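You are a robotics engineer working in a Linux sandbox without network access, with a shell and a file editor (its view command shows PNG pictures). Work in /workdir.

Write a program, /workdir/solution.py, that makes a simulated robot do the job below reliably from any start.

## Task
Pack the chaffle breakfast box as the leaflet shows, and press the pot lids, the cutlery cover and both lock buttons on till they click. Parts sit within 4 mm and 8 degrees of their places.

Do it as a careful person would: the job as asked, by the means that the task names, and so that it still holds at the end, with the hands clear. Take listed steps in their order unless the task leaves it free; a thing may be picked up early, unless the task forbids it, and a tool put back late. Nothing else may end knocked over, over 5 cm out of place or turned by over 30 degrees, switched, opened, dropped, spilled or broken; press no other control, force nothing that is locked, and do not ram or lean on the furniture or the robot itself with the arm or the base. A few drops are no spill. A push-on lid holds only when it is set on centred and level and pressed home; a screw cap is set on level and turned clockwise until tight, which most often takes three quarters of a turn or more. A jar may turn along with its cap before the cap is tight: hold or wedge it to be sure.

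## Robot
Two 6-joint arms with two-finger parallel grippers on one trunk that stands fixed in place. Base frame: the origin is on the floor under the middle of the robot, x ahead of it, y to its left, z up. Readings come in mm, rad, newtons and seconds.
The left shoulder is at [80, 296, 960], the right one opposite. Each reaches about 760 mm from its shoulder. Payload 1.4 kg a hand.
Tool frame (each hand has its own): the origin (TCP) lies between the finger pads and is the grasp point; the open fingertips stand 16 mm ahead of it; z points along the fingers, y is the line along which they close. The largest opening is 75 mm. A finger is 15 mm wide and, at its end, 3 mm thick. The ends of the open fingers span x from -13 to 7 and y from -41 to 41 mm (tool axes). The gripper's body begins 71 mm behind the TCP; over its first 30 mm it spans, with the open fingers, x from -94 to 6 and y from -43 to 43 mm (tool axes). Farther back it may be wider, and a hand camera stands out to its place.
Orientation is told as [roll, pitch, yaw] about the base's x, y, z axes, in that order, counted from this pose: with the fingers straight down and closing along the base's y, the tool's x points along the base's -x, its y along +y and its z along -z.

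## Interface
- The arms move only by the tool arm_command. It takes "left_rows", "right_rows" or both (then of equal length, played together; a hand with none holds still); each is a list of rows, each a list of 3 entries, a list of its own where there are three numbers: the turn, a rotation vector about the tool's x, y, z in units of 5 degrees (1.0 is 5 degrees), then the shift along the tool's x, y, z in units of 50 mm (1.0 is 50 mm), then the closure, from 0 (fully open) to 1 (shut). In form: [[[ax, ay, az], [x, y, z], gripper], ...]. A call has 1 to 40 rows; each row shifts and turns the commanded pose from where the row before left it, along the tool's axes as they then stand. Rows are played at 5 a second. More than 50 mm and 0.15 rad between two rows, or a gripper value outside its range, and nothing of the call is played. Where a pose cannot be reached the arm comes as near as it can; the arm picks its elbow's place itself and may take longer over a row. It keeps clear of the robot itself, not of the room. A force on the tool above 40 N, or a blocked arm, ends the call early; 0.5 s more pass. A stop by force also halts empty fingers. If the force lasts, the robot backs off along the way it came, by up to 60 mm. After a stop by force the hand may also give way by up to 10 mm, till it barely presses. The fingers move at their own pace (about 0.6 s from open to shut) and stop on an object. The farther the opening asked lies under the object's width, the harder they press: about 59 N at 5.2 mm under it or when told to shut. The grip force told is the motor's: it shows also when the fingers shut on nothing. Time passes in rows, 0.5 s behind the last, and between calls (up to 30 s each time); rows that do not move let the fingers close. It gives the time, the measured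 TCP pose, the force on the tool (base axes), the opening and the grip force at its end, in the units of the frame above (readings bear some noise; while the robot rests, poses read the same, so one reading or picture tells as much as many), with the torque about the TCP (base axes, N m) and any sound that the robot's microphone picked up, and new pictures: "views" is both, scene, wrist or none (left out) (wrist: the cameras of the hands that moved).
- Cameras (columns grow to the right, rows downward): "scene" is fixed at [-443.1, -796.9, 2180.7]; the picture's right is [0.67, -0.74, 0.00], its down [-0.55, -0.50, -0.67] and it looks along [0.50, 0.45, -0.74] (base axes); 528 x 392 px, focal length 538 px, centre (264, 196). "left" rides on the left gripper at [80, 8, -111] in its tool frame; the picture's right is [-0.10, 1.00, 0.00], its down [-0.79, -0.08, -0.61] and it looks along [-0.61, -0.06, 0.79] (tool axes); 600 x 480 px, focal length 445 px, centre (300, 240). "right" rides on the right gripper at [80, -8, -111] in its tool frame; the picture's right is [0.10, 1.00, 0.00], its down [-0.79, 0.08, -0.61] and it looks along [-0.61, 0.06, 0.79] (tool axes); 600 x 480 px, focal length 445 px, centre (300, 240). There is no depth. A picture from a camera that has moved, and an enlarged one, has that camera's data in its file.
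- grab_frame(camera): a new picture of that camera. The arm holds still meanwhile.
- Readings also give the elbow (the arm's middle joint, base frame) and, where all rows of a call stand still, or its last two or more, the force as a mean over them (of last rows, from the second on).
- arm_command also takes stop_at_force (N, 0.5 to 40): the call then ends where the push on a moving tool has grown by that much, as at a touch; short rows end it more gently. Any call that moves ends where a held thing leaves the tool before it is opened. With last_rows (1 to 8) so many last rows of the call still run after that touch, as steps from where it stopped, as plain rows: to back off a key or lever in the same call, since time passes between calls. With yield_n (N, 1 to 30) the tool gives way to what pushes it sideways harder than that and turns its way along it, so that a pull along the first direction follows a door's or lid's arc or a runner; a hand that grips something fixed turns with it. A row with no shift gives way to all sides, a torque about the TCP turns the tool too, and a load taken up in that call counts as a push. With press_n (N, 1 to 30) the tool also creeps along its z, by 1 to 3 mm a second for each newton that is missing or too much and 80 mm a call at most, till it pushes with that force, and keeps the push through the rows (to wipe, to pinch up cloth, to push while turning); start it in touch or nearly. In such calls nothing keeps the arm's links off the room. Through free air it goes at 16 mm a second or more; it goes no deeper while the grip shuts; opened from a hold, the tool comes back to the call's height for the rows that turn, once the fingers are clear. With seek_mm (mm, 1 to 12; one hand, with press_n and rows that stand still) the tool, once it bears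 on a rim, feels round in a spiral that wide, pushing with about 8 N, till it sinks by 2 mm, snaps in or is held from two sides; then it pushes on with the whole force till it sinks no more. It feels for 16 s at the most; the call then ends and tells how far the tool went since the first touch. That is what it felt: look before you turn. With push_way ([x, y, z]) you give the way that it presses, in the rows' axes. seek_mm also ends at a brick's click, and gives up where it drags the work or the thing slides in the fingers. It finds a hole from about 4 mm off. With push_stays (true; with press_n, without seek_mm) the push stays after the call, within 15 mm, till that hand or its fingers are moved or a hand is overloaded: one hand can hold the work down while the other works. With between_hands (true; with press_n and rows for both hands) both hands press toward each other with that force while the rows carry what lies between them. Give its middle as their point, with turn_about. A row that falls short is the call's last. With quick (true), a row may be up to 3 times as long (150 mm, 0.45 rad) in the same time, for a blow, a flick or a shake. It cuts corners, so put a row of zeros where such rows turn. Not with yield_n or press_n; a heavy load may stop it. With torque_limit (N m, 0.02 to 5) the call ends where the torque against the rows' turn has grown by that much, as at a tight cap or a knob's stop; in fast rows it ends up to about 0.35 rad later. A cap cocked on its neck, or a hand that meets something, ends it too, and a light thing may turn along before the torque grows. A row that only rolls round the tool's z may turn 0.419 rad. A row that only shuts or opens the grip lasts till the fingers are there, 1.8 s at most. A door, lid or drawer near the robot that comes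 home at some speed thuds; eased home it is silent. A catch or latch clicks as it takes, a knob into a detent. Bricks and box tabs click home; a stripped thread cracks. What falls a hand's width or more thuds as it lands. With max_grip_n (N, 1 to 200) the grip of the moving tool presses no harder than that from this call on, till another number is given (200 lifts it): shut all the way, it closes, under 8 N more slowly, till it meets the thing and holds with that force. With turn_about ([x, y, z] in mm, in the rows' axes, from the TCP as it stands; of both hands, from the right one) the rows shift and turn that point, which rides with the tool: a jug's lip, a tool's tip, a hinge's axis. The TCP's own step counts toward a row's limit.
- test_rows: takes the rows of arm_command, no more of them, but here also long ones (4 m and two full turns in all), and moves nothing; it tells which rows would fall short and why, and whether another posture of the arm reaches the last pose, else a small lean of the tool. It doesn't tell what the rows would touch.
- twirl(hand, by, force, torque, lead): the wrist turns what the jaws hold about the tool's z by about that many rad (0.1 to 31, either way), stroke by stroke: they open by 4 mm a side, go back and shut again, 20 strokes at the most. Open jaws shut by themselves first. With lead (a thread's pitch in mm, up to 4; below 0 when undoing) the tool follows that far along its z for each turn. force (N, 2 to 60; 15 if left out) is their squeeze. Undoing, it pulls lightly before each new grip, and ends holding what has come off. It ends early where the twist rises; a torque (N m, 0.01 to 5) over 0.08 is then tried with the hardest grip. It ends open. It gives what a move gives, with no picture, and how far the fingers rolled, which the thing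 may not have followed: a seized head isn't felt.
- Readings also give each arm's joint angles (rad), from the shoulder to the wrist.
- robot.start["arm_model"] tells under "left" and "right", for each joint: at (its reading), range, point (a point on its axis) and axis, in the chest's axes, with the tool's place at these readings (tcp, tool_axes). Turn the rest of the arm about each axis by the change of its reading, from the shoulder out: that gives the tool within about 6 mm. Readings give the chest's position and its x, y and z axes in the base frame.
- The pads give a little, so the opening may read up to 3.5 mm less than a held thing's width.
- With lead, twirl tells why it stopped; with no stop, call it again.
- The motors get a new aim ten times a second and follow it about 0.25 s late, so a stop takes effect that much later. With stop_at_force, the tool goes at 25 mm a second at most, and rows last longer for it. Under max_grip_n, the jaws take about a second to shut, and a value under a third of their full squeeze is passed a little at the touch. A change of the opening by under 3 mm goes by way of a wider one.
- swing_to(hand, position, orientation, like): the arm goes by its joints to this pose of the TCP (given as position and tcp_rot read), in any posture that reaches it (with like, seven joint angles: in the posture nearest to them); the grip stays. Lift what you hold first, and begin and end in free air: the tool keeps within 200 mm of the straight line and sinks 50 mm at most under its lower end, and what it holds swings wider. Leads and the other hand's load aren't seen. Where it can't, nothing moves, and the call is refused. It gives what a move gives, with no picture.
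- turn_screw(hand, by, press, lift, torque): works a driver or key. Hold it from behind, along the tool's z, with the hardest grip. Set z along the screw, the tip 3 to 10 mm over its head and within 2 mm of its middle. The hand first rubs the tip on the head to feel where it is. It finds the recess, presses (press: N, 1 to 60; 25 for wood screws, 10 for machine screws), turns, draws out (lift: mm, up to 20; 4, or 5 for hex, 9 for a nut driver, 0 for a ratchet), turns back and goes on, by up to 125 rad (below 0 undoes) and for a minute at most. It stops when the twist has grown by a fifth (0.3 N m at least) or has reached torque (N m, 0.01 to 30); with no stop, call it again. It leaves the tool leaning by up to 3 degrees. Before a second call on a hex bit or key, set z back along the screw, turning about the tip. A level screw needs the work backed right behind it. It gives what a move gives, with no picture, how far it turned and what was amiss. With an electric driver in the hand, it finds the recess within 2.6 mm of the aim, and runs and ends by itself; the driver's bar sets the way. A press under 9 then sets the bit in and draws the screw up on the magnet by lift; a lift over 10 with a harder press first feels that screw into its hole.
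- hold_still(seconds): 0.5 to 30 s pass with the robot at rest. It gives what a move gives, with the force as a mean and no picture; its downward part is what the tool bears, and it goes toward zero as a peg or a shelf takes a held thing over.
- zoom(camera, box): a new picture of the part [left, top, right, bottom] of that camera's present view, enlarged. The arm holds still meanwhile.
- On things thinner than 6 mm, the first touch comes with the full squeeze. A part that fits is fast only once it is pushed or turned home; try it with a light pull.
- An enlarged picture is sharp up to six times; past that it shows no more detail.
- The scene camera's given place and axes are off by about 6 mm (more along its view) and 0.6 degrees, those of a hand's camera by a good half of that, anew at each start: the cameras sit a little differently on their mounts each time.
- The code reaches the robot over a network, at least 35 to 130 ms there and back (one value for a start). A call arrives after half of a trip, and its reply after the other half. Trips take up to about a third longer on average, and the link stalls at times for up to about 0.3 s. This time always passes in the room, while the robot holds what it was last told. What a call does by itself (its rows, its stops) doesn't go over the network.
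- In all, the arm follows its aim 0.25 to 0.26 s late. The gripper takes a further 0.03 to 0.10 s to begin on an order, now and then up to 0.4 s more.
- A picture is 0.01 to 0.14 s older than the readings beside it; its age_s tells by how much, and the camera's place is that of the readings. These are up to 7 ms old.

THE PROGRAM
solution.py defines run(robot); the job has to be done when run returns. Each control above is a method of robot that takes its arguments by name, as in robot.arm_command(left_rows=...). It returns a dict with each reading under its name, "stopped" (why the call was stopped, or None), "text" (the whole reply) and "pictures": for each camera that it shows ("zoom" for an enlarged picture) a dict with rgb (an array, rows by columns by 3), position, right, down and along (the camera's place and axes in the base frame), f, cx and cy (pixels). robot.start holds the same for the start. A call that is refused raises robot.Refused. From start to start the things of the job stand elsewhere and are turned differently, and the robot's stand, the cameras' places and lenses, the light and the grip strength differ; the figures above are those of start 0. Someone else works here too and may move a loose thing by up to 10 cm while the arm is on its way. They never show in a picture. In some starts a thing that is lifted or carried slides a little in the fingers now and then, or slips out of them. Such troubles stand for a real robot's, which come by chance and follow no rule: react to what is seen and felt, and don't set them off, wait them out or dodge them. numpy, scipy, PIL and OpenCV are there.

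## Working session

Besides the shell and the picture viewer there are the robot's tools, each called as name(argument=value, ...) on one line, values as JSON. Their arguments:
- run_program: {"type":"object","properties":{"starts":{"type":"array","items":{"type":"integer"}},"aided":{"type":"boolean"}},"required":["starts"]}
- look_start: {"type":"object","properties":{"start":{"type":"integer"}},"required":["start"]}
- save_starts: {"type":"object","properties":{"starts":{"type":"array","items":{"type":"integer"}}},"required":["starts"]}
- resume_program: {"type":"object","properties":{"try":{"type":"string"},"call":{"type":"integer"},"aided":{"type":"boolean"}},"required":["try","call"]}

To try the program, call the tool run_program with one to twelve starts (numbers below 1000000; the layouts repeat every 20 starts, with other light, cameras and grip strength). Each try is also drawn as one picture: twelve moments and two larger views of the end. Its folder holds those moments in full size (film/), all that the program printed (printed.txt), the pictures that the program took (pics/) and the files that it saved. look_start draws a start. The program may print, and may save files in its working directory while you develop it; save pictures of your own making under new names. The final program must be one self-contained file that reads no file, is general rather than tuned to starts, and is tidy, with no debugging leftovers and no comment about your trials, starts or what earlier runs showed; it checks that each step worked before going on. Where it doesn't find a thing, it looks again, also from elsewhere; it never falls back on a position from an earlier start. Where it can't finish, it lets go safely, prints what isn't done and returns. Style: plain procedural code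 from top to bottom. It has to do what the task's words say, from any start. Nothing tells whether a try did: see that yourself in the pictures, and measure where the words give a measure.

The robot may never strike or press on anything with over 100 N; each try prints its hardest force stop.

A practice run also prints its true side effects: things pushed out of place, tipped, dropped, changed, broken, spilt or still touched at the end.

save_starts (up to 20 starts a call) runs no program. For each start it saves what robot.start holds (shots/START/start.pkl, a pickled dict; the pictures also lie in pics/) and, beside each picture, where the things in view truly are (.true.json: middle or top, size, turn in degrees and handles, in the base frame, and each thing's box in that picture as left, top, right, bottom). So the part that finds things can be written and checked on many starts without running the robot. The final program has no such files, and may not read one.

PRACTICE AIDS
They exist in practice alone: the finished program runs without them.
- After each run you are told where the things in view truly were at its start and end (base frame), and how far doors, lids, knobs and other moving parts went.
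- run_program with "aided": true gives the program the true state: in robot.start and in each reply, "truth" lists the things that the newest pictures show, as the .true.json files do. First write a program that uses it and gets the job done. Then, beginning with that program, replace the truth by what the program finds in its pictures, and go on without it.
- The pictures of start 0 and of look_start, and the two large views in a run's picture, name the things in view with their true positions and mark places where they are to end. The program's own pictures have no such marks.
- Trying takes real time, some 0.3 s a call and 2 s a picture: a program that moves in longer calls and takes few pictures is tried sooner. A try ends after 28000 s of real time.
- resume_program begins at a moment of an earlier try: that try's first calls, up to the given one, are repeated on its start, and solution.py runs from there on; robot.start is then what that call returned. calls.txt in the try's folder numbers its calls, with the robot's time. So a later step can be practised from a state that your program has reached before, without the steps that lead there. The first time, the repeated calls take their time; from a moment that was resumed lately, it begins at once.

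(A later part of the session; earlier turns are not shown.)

```bash
cd /workdir; cat src/i_observing.py; sed -n 1,201p src/d_space.py
```

```text
# ---------------------------------------------------------------- close looks

def follow(part, pose):
    """Gives a part a new pose; what sits on it goes along."""
    for rider in PARTS:
        if rider.get('on') is part:
            follow(rider, pose @ inverse(part['pose']) @ rider['pose'])
    part['pose'] = pose


def update_held():
    for hand, arm in ARMS.items():
        if arm['part']:
            arm['part']['pose'] = tool_pose(hand) @ arm['part']['grasp']


def around(part, without=()):
    """The solids of the other parts that may hide it."""
    return solids_of(near(centre_of(part), [p for p in PARTS if p['pose'] is not None and not any(p is w for w in (part, *without))], 200))


def resting(part, mm=2., degrees=2., loose=0.4):
    """The prior for a part that stands on something; loose is how far its height and lean may differ."""
    slotted = part is not lowest(part) and lowest(part)['kind'] == 'stand'
    return prior_at(part['pose'], KINDS[part['kind']]['middle'], part['pose'] if slotted else np.eye(4),
                    mm, 0.6 if slotted else mm, loose, loose / 2, loose / 2, 0.7 if slotted else degrees)


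def gripped(part, mm=1.5, degrees=1.5):
    """The prior for a part between the fingers."""
    return prior_at(part['pose'], inverse(part['grasp'])[:3, 3], tool_pose(part['hand']), mm, 0.8, mm, 1.2, degrees, 1.2)


def bearers(base):
    """A part and what it sits on, with their priors, from the bottom up; one that has been packed starts from its seat."""
    if base is None:
        return []
    if base.get('done'):
        follow(base, base['on']['pose'] @ base['seat'])
    spreads = {'box': (1.5, 0.6, 0.2), 'lid': (0.7, 0.4, 0.3)}.get(base['kind'], (1.5, 2))
    return bearers(base.get('on')) + [(base, resting(base, *spreads))]


def seen_as(part):
    """The shape by which a part is best seen, and the solids that may hide it. The stand's dividers and the box's lid count with it."""
    these = [rider for rider in riders(part) if part['kind'] == 'stand' or rider['kind'] == 'lid' and rider.get('done')]
    return with_riders(part, these), around(part, these + [top for rider in these for top in riders(rider)])


def fit_part(part, views, prior, reaches=(10, 7, 5, 3, 2, 2), start=None):
    shape, others = seen_as(part)
    return track(shape, part['pose'] if start is None else start, views, prior, reaches, others, part['pose'])


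def fit_widely(part, views, prior, pose):
    """Fits a part that is expected at a pose, from several starts if the first fit is poor."""
    shape, others = seen_as(part)
    enough, gain = (0.68, 0.12) if part['kind'] == 'box' else (0.82, 0.08)
    best = first = track(shape, pose, views, prior, (10, 7, 5, 3, 2, 2), others)
    for move in np.kron(np.eye(6)[[1, 0, 5]], [[1], [-1]]) * [3 + 0.06 * shape['size'][0], 4, 0, 0, 0, 0.06]:
        if best[2] > enough or first[3] <= 25:
            break
        fit = track(shape, pose @ screw(move), views, prior, (13, 9, 6, 4, 2, 2), others, pose)
        if fit[2] > max(best[2], first[2] + gain, 0.5) and fit[3] > 0.6 * first[3]:
            best = fit
    return best


def observe(views, things):
    """Corrects the poses of parts by what the hands see from where they stand.

    Each part comes with its prior, which holds it to the one before it if it sits on that.
    Returns for each hand what leads from its computed pose to its true one, and for each part
    the share of its outline that was found (1 where too little of it is in sight to tell).
    """
    update_held()
    n, hands, supports, move = 6 * len(things), list(SIDE), [], np.eye(4)
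    H = block_diag(np.zeros((n, n)), *[np.linalg.inv(spread_at(tool_pose(h), 0.8, 0.2)) for h in hands])
    g, floor = np.zeros(n + 12), np.linalg.inv(weights(0.15, 0.15, 0.15, 0.1, 0.1, 0.1))
    for k, (part, prior) in enumerate(things):
        local, own, borne = adjoint(inverse(part['pose'])), np.eye(6, n + 12, 6 * k), k > 0 and part.get('on') is things[k - 1][0]
        J = own - local @ adjoint(part['on']['pose']) @ np.eye(6, n + 12, 6 * k - 6) if borne else own
        H, move = H + J.T @ prior @ J, move if borne else np.eye(4)
        pose, _, support, count, evidence = fit_widely(part, views, prior, move @ part['pose'])
        supports.append(support if count > 25 else 1.)
        if support > 0.35:
            move, offset = pose @ inverse(part['pose']), unscrew(inverse(part['pose']) @ pose)
            for view, information, pull in evidence:
                J = own + sum(sign * local @ np.eye(6, n + 12, n + 6 * hands.index(h)) for h, sign in ((part['hand'], 1), (view['hand'], -1)) if h)
                term = np.linalg.solve(np.eye(6) + information @ floor, np.c_[information, pull + information @ offset])
                H, g = H + J.T @ term[:, :6] @ J, g + J.T @ term[:, 6]
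    steps = np.linalg.solve(H, g).reshape(-1, 6)
    for (part, _), pose in zip(things, [part['pose'] @ screw(step) for (part, _), step in zip(things, steps)]):
        follow(part, pose)
        if part['hand']:
            part['grasp'] = inverse(tool_pose(part['hand'])) @ pose
    tools = {h: tool_pose(h) for h in hands}
    return {h: tools[h] @ screw(adjoint(inverse(tools[h])) @ step) @ inverse(tools[h]) for h, step in zip(hands, steps[-2:])}, supports


def riders(part):
    return [other for other in PARTS if other.get('on') is part and other['pose'] is not None]


def with_riders(part, these=None):
    """The shape of a part together with all that sits on it, or with these of its riders."""
    shape = dict(KINDS[part['kind']])
    for rider in riders(part) if these is None else these:
        M, more = inverse(part['pose']) @ rider['pose'], with_riders(rider)
        shape.update(outlines=shape['outlines'] + [(apply(M, corners), colour) for corners, colour in more['outlines']],
                     solids=shape['solids'] + moved(M, more['solids']), colour=shape['colour'] + '+' + more['colour'],
                     **{key: np.vstack([shape[key], apply(M, more[key])]) for key in ('hull', 'cloud')})
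    return shape


def lowest(part):
    return lowest(part['on']) if part.get('on') else part


def find_again(part, views, reach=20):
    """Finds a part that has been pushed by about so far, with what sits on it; tells whether it did."""
    shape, middle = with_riders(part), centre_of(part)
    others = solids_of([p for p in near(middle, standing([part]), 200) if lowest(p) is not part and lowest(part) is not p])
    x, y, yaw = (RANDOM.normal(size=(50 * reach, 3)) * [reach, reach, 0.35] * RANDOM.choice([0.3, 1], (50 * reach, 3))).T
    poses = shift(middle[0] + x, middle[1] + y, middle[2]) @ about(2, yaw) @ shift(*-middle) @ part['pose']
    spread = adjoint(inverse(part['pose']) @ shift(*middle))[:, [0, 1, 5]] * [5, 5, 0.07]
    hunted = hunt(shape, poses, views, [hunting_maps(view, shape, others) for view in views], spread, rounds=4)[0]
    fits = []
    for pose in [*hunted[:12:4], *poses[np.argsort(np.hypot(x, y) + 60 * abs(yaw))[:600:50]]]:
        prior = prior_at(pose, shape['middle'], np.eye(4), 12, 12, 0.5, 0.5, 0.5, 12)
        fits.append(track(shape, pose, views, prior, (18, 12, 8, 5, 3, 2, 2), others))
        if fits[-1][2] > 0.7 and fits[-1][3] > 40:
            break
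    pose, _, support, count, _ = max(fits, key=lambda fit: fit[2] * min(fit[3], 40))
    if support > 0.55 and count > 25:
        follow(part, pose)
    return support > 0.55 and count > 25


def find_in_hand(part, views, enough=0.7):
    """Whether a part is seen between the fingers; finds it there if it has slid or turned."""
    update_held()
    shape, tool = KINDS[part['kind']], tool_pose(part['hand'])
    loose = prior_at(part['pose'], inverse(part['grasp'])[:3, 3], tool, 12, 1.2, 12, 2, 20, 2)
    unmoved, best = fit_part(part, views, gripped(part)), fit_part(part, views, loose, (16, 12, 8, 5, 3, 2, 2))
    if max(unmoved[2], best[2]) < enough:
        moves = RANDOM.normal(size=(1200, 6)) * [9, 0.5, 9, 0.02, 0.3, 0.02] * RANDOM.choice([0.4, 1, 2], (1200, 1))
        starts, spread = tool @ screw(moves) @ part['grasp'], adjoint(inverse(part['grasp'])) * [4, 0.5, 4, 0.02, 0.1, 0.02]
        hunted = hunt(shape, starts, views, [hunting_maps(view, shape) for view in views], spread)[0]
        for start in [*hunted[:9:3], *starts[abs(moves[:, 4]) < 0.25][:10 * len(views)]]:
            best = max(best, fit_part(part, views, loose, (16, 12, 8, 5, 3, 2, 2), start), key=lambda fit: fit[2] * min(fit[3], 40))
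            if best[2] > enough + 0.05:
                break
    if best[2] > max(unmoved[2] + (0.04 if len(views) > 1 else 0.2), 0.48):
        part['grasp'] = inverse(tool) @ best[0]
    return max(unmoved[2], best[2]) > 0.48


def watch(hand, points, busy, hiding):
    """A picture of points from beside the other arm, which takes the given joint angles meanwhile; none if it cannot be had."""
    maps, other, middle = relief(), OTHER[hand], points.mean(0)
    q = np.vstack([true_joints(hand), camera_choices(hand, middle, (200, 450), maps)])
    for angles in busy:
        q = q[arm_gap(hand, q, angles) > 38]
    if not len(q):
        return []
    seen, rays = in_sight(hand, q, points)
    across = norm(np.cross(unit(rays.mean(1)), unit(middle - (tool_pose(other) @ mount(other))[:3, 3])))
    sideways = abs(unit(rays.mean(1)) @ tool_pose(other)[:3, 1])
    marks = 0.7 * across + 0.5 * sideways - norm(rays.mean(1)) / 400 - 0.15 * effort(hand, q) + 0.2 * (effort(hand, q) == 0)
    some = np.argsort(-marks - 3 * seen.mean(1) + RANDOM.normal(size=len(q)) * 0.3 * (effort(hand, q) > 0))[:60]
    solids = hiding + arm_solids(other, links(other, true_joints(other)), ARMS[other]['opening'])
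    shown = [(seen[k] & ~hidden(points, points[0] - rays[k, 0], solids)).mean() for k in some]
    q = q[some[np.argsort(-marks[some] - 3 * np.array(shown))]]
    if effort(hand, q[0]) == 0:
        return [take(hand)]
    try:
        return [look_from(hand, q, maps)]
    except Setback:
        return []


def table_corners():
    return [f(np.argwhere(WORLD['table']), 0) + ORIGIN for f in (np.min, np.max)]


def look_ahead(hand, part, tool, maps):
    """A picture of a part, not too flat, from a pose that differs no more than need be from that of a tool."""
    moves = RANDOM.normal(size=(900, 6)) * [40, 40, 25, 0.25, 0.25, 0.25] * np.linspace(0, 1.8, 900)[:, None]
    turns = screw(moves * [0, 0, 0, 1, 1, 1])
    q = solve_joints(hand, shift(*(tool[:3, 3] + moves[:, :3]).T) @ turns @ shift(*-tool[:3, 3]) @ tool)
    good = np.flatnonzero(joint_room(hand, q) > 0.004)
    good = good[(headroom(hand, q[good], maps) > 3.9) & (body_gap(hand, q[good]) > 0)]
    if not len(good):
        return take(hand)
    seen, rays = in_sight(hand, q[good], apply(part['pose'], KINDS[part['kind']]['cloud']))
    marks = np.minimum(seen.mean(1), 0.75) + 1.5 * np.minimum(-unit(rays.mean(1))[:, 2], 0.45) - norm(moves[good] / [400, 400, 400, 2.5, 2.5, 2.5])
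    return look_from(hand, q[good[np.argsort(-marks)]], maps)


def over_box(point, margin=0):
    return (abs(apply(inverse(WORLD['box']['pose']), [point])[0, :2]) < np.array([111, 83]) + margin).all()


def find_anyhow(name, views, low, high):
    """The pose of a part that may lean or lie on other things, in a list that is empty if it is not found."""
    shape, others = KINDS[name], standing()
    maps = [hunting_maps(view, shape, solids_of([p for p in others if KINDS[p['kind']]['colour'] == shape['colour']])) for view in views]
    points, shown, seen = RANDOM.uniform([*low, TABLE + 5], [*high, TABLE + 100], (80000, 3)), 0, 1
    for view, (colour, free) in zip(views, maps):
        u = pixels(view, apply(inverse(view['pose']), points)) + 1
        shown, seen = shown + lookup(free, u) * lookup(colour, u), seen + lookup(free, u)
    points = points[np.argsort(-shown / seen)[:int(shape['size'][0] * 3)]]
    points = points[RANDOM.integers(len(points), size=6000)] + RANDOM.normal(size=(6000, 3)) * 0.08 * shape['size'][0] * [1, 1, 0.3]
    leans = RANDOM.normal(size=(6000, 6)) * [0, 0, 0, 1, 1, 0] * RANDOM.choice([0.1, 0.6], (6000, 1))
    poses = screw(leans) @ about(2, RANDOM.uniform(0, 2 * np.pi, 6000)) @ shape['rests'][RANDOM.integers(len(shape['rests']), size=6000)]
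    poses = shift(*(points - apply(poses, [shape['middle']])[:, 0]).T) @ poses
    spread, fits = adjoint(shift(*shape['middle'])) * [6, 6, 6, 0.15, 0.15, 0.15], []
    for some in np.split(poses, 6):
        pose = hunt(shape, some, views, maps, spread, 7, 8)[0][0]
        middle = apply(pose, [shape['middle']])[0]
        prior = prior_at(pose, shape['middle'], np.eye(4), 10, 10, 10, 12, 12, 12)
        pose, _, support, count, _ = track(shape, pose, best_views(views, middle), prior, (14, 10, 7, 5, 3, 2, 2), solids_of(near(middle, others)))
        if support > 0.5 and count > 30 and not clashes(shape, pose, others):
            fits.append((support + np.mean([overlap(view, m, shape, pose[None])[0] for view, m in zip(views, maps)]), pose))
    return [pose for mark, pose in sorted(fits, key=lambda fit: -fit[0])[:1] if mark > 0.62]


def surroundings(part):
    return [np.clip(centre_of(part)[:2] + way, *table_corners()) for way in (-140, 140)]


def check_around(part):
    """Looks whether the things around a part still stand where they did."""
    views = survey(*surroundings(part))
    for other in near(centre_of(part), standing(), 280):
        if not other.get('on') and other['kind'] not in ('rack', 'board'):
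            support, count = fit_widely(other, best_views(views, centre_of(other)) or views, resting(other), other['pose'])[2:4]
            other['lost'] = support < 0.4 and count > 40


def look_for_bearer(part):
    """Finds a part that bears others, and tells of those whether they are still on it."""
    for _ in range(3):
        views = best_views(survey(*surroundings(part), 3), centre_of(part), 4)
        if views and (find_again(part, views, 15) or find_again(part, views, 70) or fit_part(part, views, resting(part))[2] > 0.5):
            for rider in [rider for rider in riders(part) if not rider.get('done')]:
                support, count = fit_widely(rider, views, resting(rider, 3, 3, 1), rider['pose'])[2:4]
                rider['lost'] = support < 0.5 and count > 25
            return
    if part['kind'] != 'stand':
        raise Setback(f'the {part["kind"]} is not to be seen')


def look_for(part):
    """Finds a part that is not where it was: first nearby, then all over the table."""
    name, stretches = part['kind'], [(*table_corners(), 2)] * 2
    if name in ('box', 'stand') or riders(part):
        return look_for_bearer(part)
    for low, high, times in stretches if part['pose'] is None else [(*surroundings(part), 3)] + stretches:
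        part['pose'], views = None, survey(low, high, times)
        found = [pose for pose in find(name, views, low - 40, high + 40) if not over_box(pose[:3, 3])]
        for pose in found or find_anyhow(name, views, low - 40, high + 40):
            part.update(pose=pose, found=True)
            stands = [p for p in near(centre_of(part), standing(), 70) if p['kind'] == 'stand' and 'divider' in name and pose[2, 2] > 0.9]
            part['on'] = WORLD['box'] if over_box(centre_of(part)) else stands[0] if stands else None
            return None
    raise Setback(f'the {name} is not to be seen')

# ---------------------------------------------------------------- free space

TABLE = 740.
ORIGIN = np.array([100., -1000.])
MAP_SIZE = (900, 1800)
MARGINS = (1, 2, 4, 7, 12)
PARTS = []


def cells(points):
    ij = (points[..., :2] - ORIGIN).astype(np.int32)
    return np.clip(ij[..., 0], 0, MAP_SIZE[0] - 1), np.clip(ij[..., 1], 0, MAP_SIZE[1] - 1)


def stamp(heights, solids):
    """Raises a height map to the tops of solids."""
    for planes, corners in solids:
        i, j = cells(np.array([corners.min(0) - 10, corners.max(0) + 10]))
        x, y = np.ogrid[i[0]:i[1] + 1, j[0]:j[1] + 1]
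        a, b, c, d = planes.T[:, :, None, None].astype(np.float32)
        c = np.where(abs(c) < 1e-4, np.float32(1e-4), c)
        z = -(a * (x + ORIGIN[0] + 0.5).astype(np.float32) + (b * (y + ORIGIN[1] + 0.5) + d).astype(np.float32)) / c
        up = c[:, 0, 0] > 0
        top = z[up].min(0)
        window = heights[i[0]:i[1] + 1, j[0]:j[1] + 1]
        np.maximum(window, np.where(top > z[~up].max(0), top, 0), out=window)


def standing(without=()):
    return [p for p in PARTS if p['pose'] is not None and not p['hand'] and not any(p is w for w in without)]


def relief(without=(), extra=()):
    """Height maps of all that stands on the table, one for each margin that may be kept from it."""
    things = np.zeros(MAP_SIZE, np.float32)
    for part in standing(without):
        stamp(things, moved(part['pose'], KINDS[part['kind']]['solids']))
    stamp(things, extra)
    return [cv2.dilate(np.maximum(things + 0.5 * m, WORLD['fixtures']), np.ones((2 * m + 1, 2 * m + 1), np.uint8))
            for m in MARGINS]


def finger_cloud():
    """Points on both shut fingers, and the side that each belongs to."""
    points = []
    for z in np.r_[16:-20:-4, -20:-72:-6]:
        x0, x1, thick = (np.interp(-z, -FINGER[:, 0], FINGER[:, k]) for k in (1, 2, 3))
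        xs = np.linspace(x0, x1, 4 if z == 16 else 3)
        points += [(x, s * y, z, s) for s in (1, -1) for x in xs for y in (0, thick)]
    return np.array(points)


def block_cloud(corners, spacing):
    low, high = corners.min(0), corners.max(0)
    points = np.array(list(itertools.product(*(np.linspace(a, b, int((b - a) / spacing) + 2) for a, b in zip(low, high)))))
    return points[((points == low) | (points == high)).sum(1) > 1]


FINGER_CLOUD = finger_cloud()
BODY_CLOUD = np.vstack([block_cloud(corners, 16) for corners in BODY + CAMERA])


def fingers(opening):
    return FINGER_CLOUD[:, :3] + FINGER_CLOUD[:, 3:] * [0, opening / 2, 0]


def over_cells(tools, points, openings=0.):
    """For points that ride with tools, their heights and their cells in the flattened map. A fourth column tells the finger."""
    rows = np.concatenate([tools[:, :3, :3], tools[:, :3, 1:2] * np.reshape(openings, (-1, 1, 1)) / 2, tools[:, :3, 3:]], -1)
    rows[:, :2, 4] -= ORIGIN
    columns = np.c_[points, np.zeros((len(points), 4 - points.shape[1])), np.ones(len(points))].astype(np.float32)
    x, y, z = (rows[:, k].astype(np.float32) @ columns.T for k in range(3))
    return z, x.astype(np.int32) * MAP_SIZE[1] + y.astype(np.int32)


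def above(tools, points, heights):
    z, cell = over_cells(tools, points)
    return (z - heights.take(cell, mode='clip')).min(1)


def clearance(tools, openings, maps):
    """For each tool pose, how many of the margins the hand keeps; 0 where it collides."""
    level = np.zeros(len(tools), int)
    for first in range(0, len(tools), 1000):
        some = np.arange(first, min(first + 1000, len(tools)))
        z, cell = over_cells(tools[some], FINGER_CLOUD, openings[some])
        for heights in maps:
            free = (z > heights.take(cell, mode='clip')).all(1)
            if heights is maps[0]:
                free[free] = above(tools[some[free]], BODY_CLOUD, maps[3]) > 4
            some, z, cell = some[free], z[free], cell[free]
            level[some] += 1
    return level


ARM_BALLS = np.array([(1, 0, 0, z, 48) for z in (0, 90, 180, 264)] + [(2, x, 0, 57, 52) for x in (60, 120, 185, 252)]
                     + [(3, 60, 0, -72, 44), (4, 0, 0, 0, 42),
                        (6, -44, 0, -125, 36), (6, -44, 30, -78, 52), (6, -44, -30, -78, 52),
                        (6, -22, 25, -30, 36), (6, -22, -25, -30, 36), (6, 0, 25, 0, 22), (6, 0, -25, 0, 22),
                        (6, 86, 0, -120, 26), (6, 35, 0, -120, 26)], float)


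def balls(hand, q):
    F = links(hand, q)
    return np.stack([apply(F[int(b[0])], [b[1:4]])[..., 0, :] for b in ARM_BALLS], -2)


def body_gap(hand, q):
    """How far the hand is from where it would meet its own upper arm, the arms' plate or the trunk."""
    centres = balls(hand, q)[..., 9:, :]
    along = apply(inverse(links(hand, q)[1]), centres)
    gaps = [norm(along - np.clip(along, 0, [0, 0, 264])) - 50,
            norm(np.maximum(centres[..., ::2] - [150, 890], 0)) - 8,
            norm(np.maximum(abs(centres[..., :2]) - [90, 130], 0))]
    return (np.min(gaps, 0) - ARM_BALLS[9:, 4]).min(-1)


def carried(hand):
    """The corners of the part in the hand, in the tool frame."""
    part = ARMS[hand]['part']
    return apply(part['grasp'], KINDS[part['kind']]['cloud']) if part else np.zeros((0, 3))


def arm_gap(hand, q, other_q=None):
    """The distance between the arms, with what they hold, for each set of joint angles."""
    clouds = []
    for h, angles in ((hand, q), (OTHER[hand], true_joints(OTHER[hand]) if other_q is None else other_q)):
        load = carried(h)
        load = load[::len(load) // 24 + 1]
        clouds.append((np.concatenate([balls(h, angles), apply(links(h, angles)[6], load)], -2),
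                       np.r_[ARM_BALLS[:, 4], np.full(len(load), 15.)]))
    (a, ra), (b, rb) = clouds
    return (norm(a[..., :, None, :] - b[..., None, :, :]) - ra[:, None] - rb).min((-1, -2))


def headroom(hand, q, maps):
    """How far the arm and its load stay above the things on the table."""
    cloud = np.vstack([BODY_CLOUD, fingers(ARMS[hand]['opening']), carried(hand)])
    wrist = balls(hand, q)[:, 6:10] - [0, 0, 40]
    return np.minimum(above(links(hand, q)[6], cloud, maps[-1]), (wrist[..., 2] - maps[-1][cells(wrist)]).min(1))


def raised(hand, q, height):
    """Joint angles with the tool lifted, and drawn back where it would be out of reach."""
    tool = links(hand, q)[6]
    inward = unit(shoulder(hand)[:2] - tool[:2, 3])
    for back in (0, 10, 25, 50, 90):
        new = solve_joints(hand, shift(*(inward * back), height) @ tool)
        new[3] = min(new[3], HIGH[3] - 0.02 + ARMS[hand]['errors'][9])
        if joint_room(hand, new) > 0:
            return new
    return q


def home(hand):
    s = SIDE[hand]
    return solve_joints(hand, shift(290, 440 * s, 950) @ about(2, 0.55 * s) @ about(1, np.pi - 0.1))


def route(hand, goal, maps):
    """A way for the joints that passes over everything, or None. An open pot is kept level."""
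    start, part = true_joints(hand), ARMS[hand]['part']
    full = bool(part) and KINDS[part['kind']].get('full', False)

    def gaps(q):
        lean = np.arccos(np.clip((links(hand, q)[6] @ part['grasp'])[:, 2, 2], -1, 1)).max() / DEG if full else 0
        return np.array([headroom(hand, q, maps).min(), arm_gap(hand, q).min(), body_gap(hand, q).min(), 12 - lean])
    least = np.minimum([10, 25, 0, 0], gaps(np.array([start, goal])) - [1, 4, 1, 3])
    ways = [[start, goal]]
    for height in (25, 55, 90, 140):
        a, b = raised(hand, start, height), raised(hand, goal, height)
        ways += [[start, b, goal], [start, a, goal], [start, a, b, goal]]
    a, b = solve_joints(hand, links(hand, np.array([start, goal]))[6] @ shift(z=-70))
    ways += [way for way in ([start, b, goal], [start, a, goal], [start, a, b, goal]) if joint_room(hand, np.array(way[1:-1])).min() > 0]
    back = start + (home(hand) - start) * [1, 0, 0, 0, 0, 0]
    ways += [[start, via, raised(hand, goal, 70), goal] for via in (back, (start + home(hand)) / 2)]
    ways += [[start, raised(hand, start, 70), home(hand), raised(hand, goal, 70), goal]]
    for direct, way in itertools.product((True, False) if full else (False, True), ways):
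        if direct:
            tools = links(hand, way)[6]
            way = np.vstack([start] + [straight(hand, a, b)[1:] for a, b in zip(tools, tools[1:])])
            if joint_room(hand, way[1:]).min() < -0.01 or abs(np.diff(way, axis=0)).max() > 1:
                continue
        if (gaps(in_rows(hand, way, 0.3)) >= least).all():
            return list(way)
    return None


def travel(hand, goal, maps=None, rest=0):
    """Brings an arm to true joint angles through free air; the other arm makes way if need be."""
    maps, other, loaded = maps or relief(), OTHER[hand], bool(ARMS[hand]['part'])
    may_yield = norm(true_joints(other) - home(other)) > 0.1 and norm(goal - home(hand)) > 0 and not ARMS[other]['part']
    way = None if may_yield and arm_gap(hand, goal) < 30 else route(hand, goal, maps)
    if way is None and may_yield:
        travel(other, home(other), maps)
        way = route(hand, goal, maps)
    if way is None:
        raise Setback(f'no free way for the {hand} arm')
    way = [ARMS[hand]['aim']] + [read_joints(hand, q) + ARMS[hand]['sag'] for q in way[1:]]
    send(hand, in_rows(hand, np.clip(way, LOW - [0, 0, 0.06, 0, 0, 0], HIGH), 0.7 if loaded else 1., loaded), rest)
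```

```bash
cd /workdir; cat src/j_handling.py
```

```text
# ---------------------------------------------------------------- handling a part

SQUEEZE = {'sausage': 25, 'chaffle': 25, 'syrup pot': 35, 'cheese pot': 35}
ENTRY = {'long divider': 58, 'short divider': 58, 'sausage': 9, 'ice pack': 58, 'chaffle': 15, 'syrup pot': 7, 'cheese pot': 7,
         'pot lid': 9, 'lid': 16, 'button': 11, 'fork': 13, 'spoon': 13, 'cover': 10}
PRESSED = ('pot lid', 'button', 'cover')
SNUG = {'ice pack': (0, 2.5)}      # let go along the box's wall, it falls clear of the divider's guide
NUDGES = np.array(sorted(itertools.product(range(-4, 5), (-1.5, 0, 1.5), range(-5, 3)), key=lambda v: norm(np.multiply(v, [1, 2, 1]))))


def hands_for(pose):
    return [hand for hand in SIDE if norm((pose[:3, 3] - shoulder(hand))[:2]) < 800]


def hover_over(hand, tool, least, maps):
    """The lowest pose, at least so far above a tool pose, in which the hand and its load are clear of everything."""
    tools = shift(z=np.r_[np.arange(least, 135, 8), np.arange(least, 0, -8)]) @ tool
    q = solve_joints(hand, tools)
    good = np.flatnonzero(joint_room(hand, q) > 0.005)
    if not len(good):
        return tool
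    return tools[good[np.minimum(headroom(hand, q[good], maps), 4).argmax()]]


def rise(hand, least=HOVER, speed=90.):
    slide(hand, hover_over(hand, tool_pose(hand), least, relief()), speed)


def lower(hand, goal, heights, point=(0, 0, 0)):
    """Goes down by way of heights above a pose until something is in the way; tells how far above the pose it ends."""
    for height in heights:
        slide(hand, shift(z=height) @ goal, 40.)
        left = (apply(tool_pose(hand), [point]) - apply(goal, [point]))[0, 2]
        if left > height + 5.5:
            break
    return left


def press(hand, goal, point, heard):
    """Pushes a point that rides with the tool down, harder and harder, until there has been a new click."""
    arm, aside = ARMS[hand], np.zeros(3)
    for force in (6, 11, 16, 21, 26):
        spot = apply(tool_pose(hand), [point])[0]
        miss = spot - apply(goal, [point])[0]
        aside = aside - 0.5 * miss * [1, 1, 0]
        q = solve_joints(hand, shift(*aside[:2], miss[2]) @ goal)
        if joint_room(hand, q) < 0 or norm(miss[:2]) > 6 or WORLD['heard'] > heard:
            break
        torques = joint_screws(hand, links(hand, q)).T @ np.r_[0, 0, -force, np.cross(spot, [0, 0, -force])]
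        aim = np.clip(read_joints(hand, q) + arm['sag'] + torques / STIFFNESS + STICTION * np.tanh(torques / 500), LOW, HIGH)
        if norm((links(hand, aim)[6] - links(hand, arm['q'])[6])[:3, 3]) > 80:
            break
        send(hand, in_rows(hand, [arm['aim'], aim], 0.15), rest=1)
    slide(hand, shift(z=1) @ goal)


def press_home(part):
    """Presses on top of a part with the shut fingertips; tells whether it clicked."""
    top, maps, heard = centre_of(part) + [0, 0, KINDS[part['kind']]['size'][2] / 2], relief(), WORLD['heard']
    tools = screw(RANDOM.normal(size=(2000, 6)) * [0, 0, 0, 0.3, 0.3, 0]) @ about(2, RANDOM.uniform(0, 2 * np.pi, 2000)) @ about(1, np.pi)
    tools = shift(*top) @ tools @ shift(z=-FINGERTIP)
    marks = {hand: rate(hand, shift(z=8) @ tools, 0., 0., maps, HOVER) for hand in SIDE}
    hand = max(marks, key=lambda h: marks[h].max())
    if not np.isfinite(marks[hand].max()):
        return False
    tool, tip = tools[marks[hand].argmax()], (0, 0, FINGERTIP)
    grip(hand, 0)
    travel(hand, solve_joints(hand, hover_over(hand, tool, 25, maps)), maps)
    settle(hand, shift(z=6) @ tool, 1., 4, point=tip)
    lower(hand, tool, (-3,), tip)
    press(hand, tool, tip, heard)
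    rise(hand)
    return WORLD['heard'] > heard


def attach(hand, part, grips, grasp):
    """Notes that a hand holds a part; of the turns that leave the part alike, it is taken to be upright to the hand."""
    grasps = grasp @ KINDS[part['kind']]['alike']
    part.update(hand=hand, on=None, grasp=grasps[grasps[:, 2, 2].round(3).argmin()], which=grips['which'][0], width=grips['width'][0], seen=False)
    ARMS[hand]['part'] = part


def let_go(hand, spare):
    """Opens the fingers so much wider than their part; where something is in their way, they ease off from it."""
    part = ARMS[hand]['part']
    update_held()
    grip(hand, part['width'] + spare)
    if ARMS[hand]['opening'] < min(part['width'] + spare, FULL_OPENING) - 1.2:
        grip(hand, ARMS[hand]['opening'] - 1)
    ARMS[hand]['part'] = part['hand'] = None


def in_hand(part):
    """The grip in which a part is held, as a table of one."""
    return dict(which=np.array([part['which']]), grip=inverse(part['grasp'])[None], width=np.array([part['width']]), mark=np.zeros(1))


def feels(hand, width):
    """Whether the shut fingers have something of about this width between them."""
    return ARMS[hand]['opening'] > max(width - 8, 0.9)


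def check_hold(part):
    """Gives the part up for lost unless it is felt between the fingers."""
    hand = part['hand']
    if not feels(hand, part['width']):
        let_go(hand, 15)
        part['lost'] = True
        raise Setback(f'the {part["kind"]} is not in the {hand} hand')


def last_look(hand, part, tool, maps):
    """Finds a part anew from close to a tool pose; returns what leads from the hand's computed pose to its true one."""
    views, base = [look_ahead(hand, part, hover_over(hand, tool, HOVER, maps), maps)], part.get('on')
    loose = 1.5 if part['pose'][2, 3] > TABLE + 1.5 and not base or part['kind'] in ('chaffle', 'sausage') else 0.5
    warps, supports = observe(views, bearers(base) + [(part, resting(part, 3, 3, loose))])
    if supports[-1] < (0.55 if 'divider' in part['kind'] else 0.42):
        lowest(part)['lost'] = part['lost'] = True
        raise Setback(f'the {part["kind"]} is not where it was')
    return warps[hand]


def grab(hand, part, grips):
    """Brings the fingers round a part, after a last look at it, and shuts them; returns the part's pose in the hand."""
    name, maps = part['kind'], relief()
    tool, opening = (v[0, 0] for v in taking(part, maps)['tools'](grips, grips['take']))
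    on_part, before, width, span = inverse(part['pose']) @ tool, centre_of(part), grips['width'][0], grips['span'][0]
    grip(hand, opening)
    warp = last_look(hand, part, tool, maps)
    nudges, maps = on_part @ shift(*NUDGES.T * (1 if KINDS[name]['size'][2] > 40 else 0.3)), relief()
    serves = (comfort(hand, inverse(warp) @ part['pose'] @ nudges) > 0) & (clearance(part['pose'] @ nudges, np.full(len(nudges), opening), maps) > 0)
    if not serves.any() or norm(centre_of(part) - before) > 25:
        raise Setback(f'the {name} has shifted')
    on_part = nudges[serves.argmax()]
    goal = inverse(warp) @ part['pose'] @ on_part
    hover = hover_over(hand, goal, HOVER, maps)
    if norm(unscrew(inverse(tool_pose(hand)) @ hover) * [1, 1, 1, 100, 100, 100]) > 10:
        travel(hand, solve_joints(hand, hover), maps)
    depth = max(apply(part['pose'], KINDS[name]['hull'])[:, 2].max() - apply(goal, fingers(opening))[:, 2].min(), 0)
    if settle(hand, shift(z=min(depth + 4, HOVER)) @ goal, 1.2, 3)[2] > 6 or lower(hand, goal, np.linspace(depth, 0, int(depth / 14) + 2)[1:]) > 5:
        ARMS[hand]['shunned'].append(goal)
        slide(hand, hover)
        check_around(part)
        raise Setback(f'the fingers met something beside the {name}')
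    settle(hand, goal, 1., 3, 30.)
    grip(hand, 0, min(SQUEEZE.get(name, 200), 200 if grips['sound'][0] else 15))
    turn = unscrew(inverse(grips['grip'][0]) @ grips['tool'][0]) * np.clip((span - ARMS[hand]['opening']) / max(span - width - 2, 0.1), 0, 1)
    grasp = screw(unscrew(inverse(tool_pose(hand)) @ goal) * [1, 0, 1, 0, 1, 0]) @ screw(turn) @ inverse(on_part)
    pushed = lowest(part) if lowest(part)['kind'] == 'stand' else part
    follow(pushed, upright(tool_pose(hand) @ grasp @ inverse(part['pose']), centre_of(part)) @ pushed['pose'])
    if not feels(hand, width) or ARMS[hand]['opening'] > span + 5:
        ARMS[hand]['shunned'].append(goal)
        grip(hand, opening)
        raise Setback(f'the fingers did not shut on the {name}')
    attach(hand, part, grips, grasp)
    return grasp


def upright(move, point):
    """What is left of a move if a point keeps its height and only turns about the vertical count."""
    return shift(*apply(move, [point])[0, :2], 0) @ about(2, unscrew(move)[5]) @ shift(*-point[:2], 0)


def lift_out(hand, part, sound):
    """Lifts a part that has been grabbed. One that has to turn into the fingers is held lightly until it hangs free."""
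    if not sound:
        slide(hand, hover_over(hand, tool_pose(hand), 30 if 'divider' in part['kind'] else 12, [WORLD['fixtures']]), 30.)
        grip(hand, 0, SQUEEZE.get(part['kind'], 40))
    rise(hand, HOVER if sound else 25, 60.)
    check_hold(part)
    part['seen'] = find_in_hand(part, [take(hand)])


def drag(hand, tool, load, pose):
    """Draws what the hand holds over the table, which brings a load to a pose, and lets go."""
    handle = ARMS[hand]['part']
    before = handle['pose']
    try:
        slide(hand, shift(z=1) @ tool, 45.)
        settle(hand, tool, 1.5, 2, 30.)
    finally:
        let_go(hand, 12)
        handle['pose'] = before
        follow(load, pose)
    rise(hand)


def overturn(stand, most):
    """By what angle the stand is turned farther than so many degrees from its place."""
    turn = heading(inverse(stand['place']) @ stand['pose'])
    return turn - np.clip(turn, -most * DEG, most * DEG)


def stand_move(hand, stand, part, most):
    """The best pose to which the hand can draw the stand by the divider that it holds, and the tool's pose there.

    It brings a part within easier reach, and leaves the stand near its place and turned by so many degrees at most.
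    """
    handle, middle, start = ARMS[hand]['part'], centre_of(stand)[:2], tool_pose(hand)
    ahead, turn = RANDOM.uniform([0, -1], [1, 1], (2500, 2)).T * RANDOM.choice([0.4, 1], 2500)
    ahead[:100], turn[0] = 0, 0
    across = stand['pose'][:2, 1] * np.sign(stand['pose'][:2, 1] @ (shoulder(hand)[:2] - middle))
    ways = (about(2, 0.3 * turn)[:, :2, :2] @ across) * 45 * ahead[:, None]
    moves = shift(*(middle + ways).T, 0) @ about(2, 0.6 * turn) @ shift(*-middle, 0)
    away, strayed = (moves @ part['pose'])[:, :2, 3] - shoulder(hand)[:2], unscrew(inverse(stand['place']) @ moves @ stand['pose'])
    askew = np.arccos(np.minimum(abs((unit(away) * (moves @ part['pose'])[:, :2, 0]).sum(1)), 1))
    worth = -np.maximum(norm(away), 490) / 25 - 2 * askew * np.clip((norm(away) - 500) / 80, 0, 1) - 0.2 * abs(turn)
    worth -= np.maximum(norm(strayed[:, :2]) - 38, 0) + np.maximum(abs(strayed[:, 5]) / DEG - most, 0)
    cloud, maps = with_riders(stand)['cloud'], relief([stand, *riders(stand)])
    for share in (1, 0.75, 0.5, 0.25):
        some = np.flatnonzero(np.isfinite(worth))
        between = start @ screw(share * unscrew(inverse(start) @ moves[some] @ start))
        free = above(shift(z=3) @ between @ inverse(start) @ stand['pose'], cloud, maps[1]) > 0
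        free &= (comfort(hand, between) > 0) & (comfort(hand, shift(z=HOVER * (share == 1)) @ between) > 0)
        free[free] = clearance(shift(z=2) @ between[free], np.full(free.sum(), handle['width'] + 12 * (share == 1)), maps) > 0
        worth[some[~free]] = -np.inf
    move = moves[worth.argmax()]
    return move @ stand['pose'], move @ start


def fetch(part):
    """Turns the stand with a far divider toward the arm and draws it nearer."""
    stand, maps = part['on'], relief()
    options = [(hand, handle, picks(hand, handle, maps)) for handle in riders(stand) for hand in hands_for(handle['pose'])]
    hand, handle, grips = max(options, key=lambda option: top_mark(option[2]))
    if not len(grips['mark']):
        raise Setback(f'no hand can get hold of the {part["kind"]}')
    grab(hand, handle, some_of(grips, [0]))
    handle['on'] = stand
    if ARMS[hand]['opening'] < grips['width'][0] + 3:
        grip(hand, 0)
    pose, tool = stand_move(hand, stand, part, 22 + abs(overturn(stand, 22)) / DEG)
    drag(hand, tool, stand, pose)
    look_for(stand)


def turn_back(hand, part):
    """Turns the stand back toward its place by its last divider, and lifts that out."""
    stand, grips = part['on'], picks(hand, part, relief())
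    maps, middle = relief([stand, part]), centre_of(stand)[:2]
    for share in (1, 0.8, 0.5, 0.25):
        tools = shift(*middle, 0) @ about(2, -share * overturn(stand, 24)) @ shift(*-middle, 0) @ part['pose'] @ grips['grip']
        grips = best_of({**grips, 'mark': grips['mark'] + 3 * (comfort(hand, tools) > 0.1) * (clearance(tools, grips['width'] + 12, maps) > 0)})
    grab(hand, part, some_of(grips, [0]))
    stand['pose'], tool = stand_move(hand, stand, part, 24)
    slide(hand, shift(z=1) @ tool, 45.)
    settle(hand, tool, 1.5, 2, 30.)
    lift_out(hand, part, grips['sound'][0])


def hand_over(part, plan):
    """Passes a part to the other hand."""
    giver, name, grips = part['hand'], part['kind'], plan['taken']
    taker, maps, width, back = OTHER[giver], relief(), grips['width'][0], backing(name, grips['grip'][0])
    grip(taker, width + 18)
    travel(giver, solve_joints(giver, plan['pose'] @ inverse(part['grasp'])), maps)
    travel(taker, solve_joints(taker, plan['pose'] @ grips['grip'][0] @ shift(z=-back - 30)), maps, rest=1)
    views, before = [take(giver), take(taker)], inverse(part['grasp'])
    check_hold(part)
    find_in_hand(part, views)
    warps, _ = observe(views, [(part, gripped(part))])
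    if norm(unscrew(part['grasp'] @ before) * [1, 1, 1, 30, 30, 30]) > 6:
        raise Setback(f'the {name} has slid in the fingers')
    goal = inverse(warps[taker]) @ warps[giver] @ part['pose'] @ grips['grip'][0]
    there = all(norm(settle(taker, goal @ shift(z=-way), 1.2, 4, 40.)) < 4 for way in (back, 0))
    if there:
        grip(taker, 0, SQUEEZE.get(name, 200))
    if not there or not feels(taker, width) or ARMS[taker]['opening'] > width + 5:
        grip(taker, width + 18)
        withdraw(taker, back + 30)
        raise Setback(f'the {taker} hand did not get the {name}')
    back = backing(name, inverse(part['grasp']))
    let_go(giver, 14)
    attach(taker, part, grips, inverse(grips['grip'][0]))
    withdraw(giver, back + 30)
    travel(giver, home(giver), maps)
    check_hold(part)


def withdraw(hand, way):
    """Goes back along the fingers, so far or as far as the arm can."""
    tools = tool_pose(hand) @ shift(z=-np.arange(way, 0, -5))
    slide(hand, tools[(joint_room(hand, solve_joints(hand, tools)) > 0).argmax()], 80.)


def way_down(part, task):
    """The best way of setting a part down as it is held, in a table that is empty if there is none."""
    best = with_task(part['hand'], in_hand(part), task, more=6)
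    if len(best['mark']):
        best = together(best, with_task(part['hand'], in_hand(part), task, best['leave'], more=4))
    return best_of(best, 1)


def look_at_both(hand, part, busy):
    """Pictures of a part from both hands; if it is held, also of where it will be at the given joint angles."""
    update_held()
    cloud = KINDS[part['kind']]['cloud']
    cloud = cloud[::len(cloud) // 20 + 1]
    spots = np.vstack([apply(links(hand, q)[6] @ part['grasp'], cloud) for q in busy] if part['hand'] else [apply(part['pose'], cloud)])
    return watch(OTHER[hand], spots + [0, 0, 1], busy, around(part)) + [take(hand)]


def set_down(part, task, way, base=None):
    """Sets a held part down: into a seat on a base, or on the table."""
    hand, name = part['hand'], part['kind']
    pose, drop = task['poses'](way)[0], task['drop'](way)[0]
    seat = inverse(base['pose']) @ pose if base else pose
    entry = max(ENTRY[name] if base else 0, drop)
    maps, heard = relief(), WORLD['heard']
    tool = shift(z=drop) @ pose @ inverse(part['grasp'])
    travel(hand, solve_joints(hand, hover_over(hand, tool, max(task['lift'] - drop, 10), maps)), maps, rest=1)
    for attempt in range(6):
        before = inverse(part['grasp'])
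        both = base or attempt or not part['seen']
        views = look_at_both(hand, part, [true_joints(hand), solve_joints(hand, tool)]) if both else [take(hand)]
        check_hold(part)
        part['seen'] = find_in_hand(part, views, 0.85 if attempt else 0.7)
        if not part['seen'] and base and attempt:
            part['astray'] = True
            raise Setback(f'the {name} is not to be seen in the hand')
        warps, supports = observe(views, bearers(base) + [(part, gripped(part))])
        if base and max(supports[:2 if base['kind'] == 'lid' else 1]) < 0.4:
            WORLD['box']['lost'] = True
            raise Setback('the box is not where it was')
        slid = norm(unscrew(part['grasp'] @ before) * [1, 1, 1, 40, 40, 40]) > 5
        goal = inverse(warps[hand]) @ (base['pose'] if base else np.eye(4)) @ seat @ inverse(part['grasp'])
        if comfort(hand, shift(z=drop) @ goal) < 0 or slid and not np.isfinite(task['judge'](hand, in_hand(part), way)).all():
            raise Setback(f'the {name} has slid in the fingers')
        goal = shift(*RANDOM.normal(size=2) * 0.4 * max(attempt - 1, 0)) @ goal
        point = apply(part['grasp'], [KINDS[name]['middle']])[0]
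        off = (apply(tool_pose(hand), [point]) - apply(goal, [point]))[0]
        if base and norm(off[:2]) > 2.5 and off[2] > entry + 8:
            settle(hand, shift(z=off[2]) @ goal, 2., 3, 50., point)
        settle(hand, shift(z=entry + 4) @ goal, 0.6 if base else 2., 9, 50., point)
        end = drop if drop > 0.5 else -3.5
        heights = [h for h in (entry - 2, entry - 7, *np.linspace(entry - 7, end, int(entry / 16) + 2)[1:-1]) if h > end + 2] + [end]
        left = lower(hand, goal, heights, point)
        if left < (drop + 3 if base else 7) or name in PRESSED and base:
            break
        slide(hand, hover_over(hand, goal, max(entry + 10, left + 10, task['lift']), maps))
        if attempt and not base and part['seen']:
            stamp(WORLD['fixtures'], moved(pose, [solid(block(-25, 25, -25, 25, 0, left))]))
            raise Setback(f'something is in the way of the {name}')
    else:
        rise(hand, 10)
        raise Setback(f'the {name} does not go in')
    if name in PRESSED and base:
        press(hand, goal, point, heard)
    elif name in SNUG and base:
        settle(hand, shift(*base['pose'][:2, :2] @ SNUG[name], drop) @ goal, 1., 2, 25., point)
    elif drop <= 0.5:
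        slide(hand, shift(z=(tool_pose(hand) - goal)[2, 3]) @ goal)
    let_go(hand, RELEASE.get(name, 4) if base else 10)
    part.update(pose=(base['pose'] if base else np.eye(4)) @ seat, on=base, seat=seat, clicked=WORLD['heard'] > heard)
    rise(hand, 40)
```

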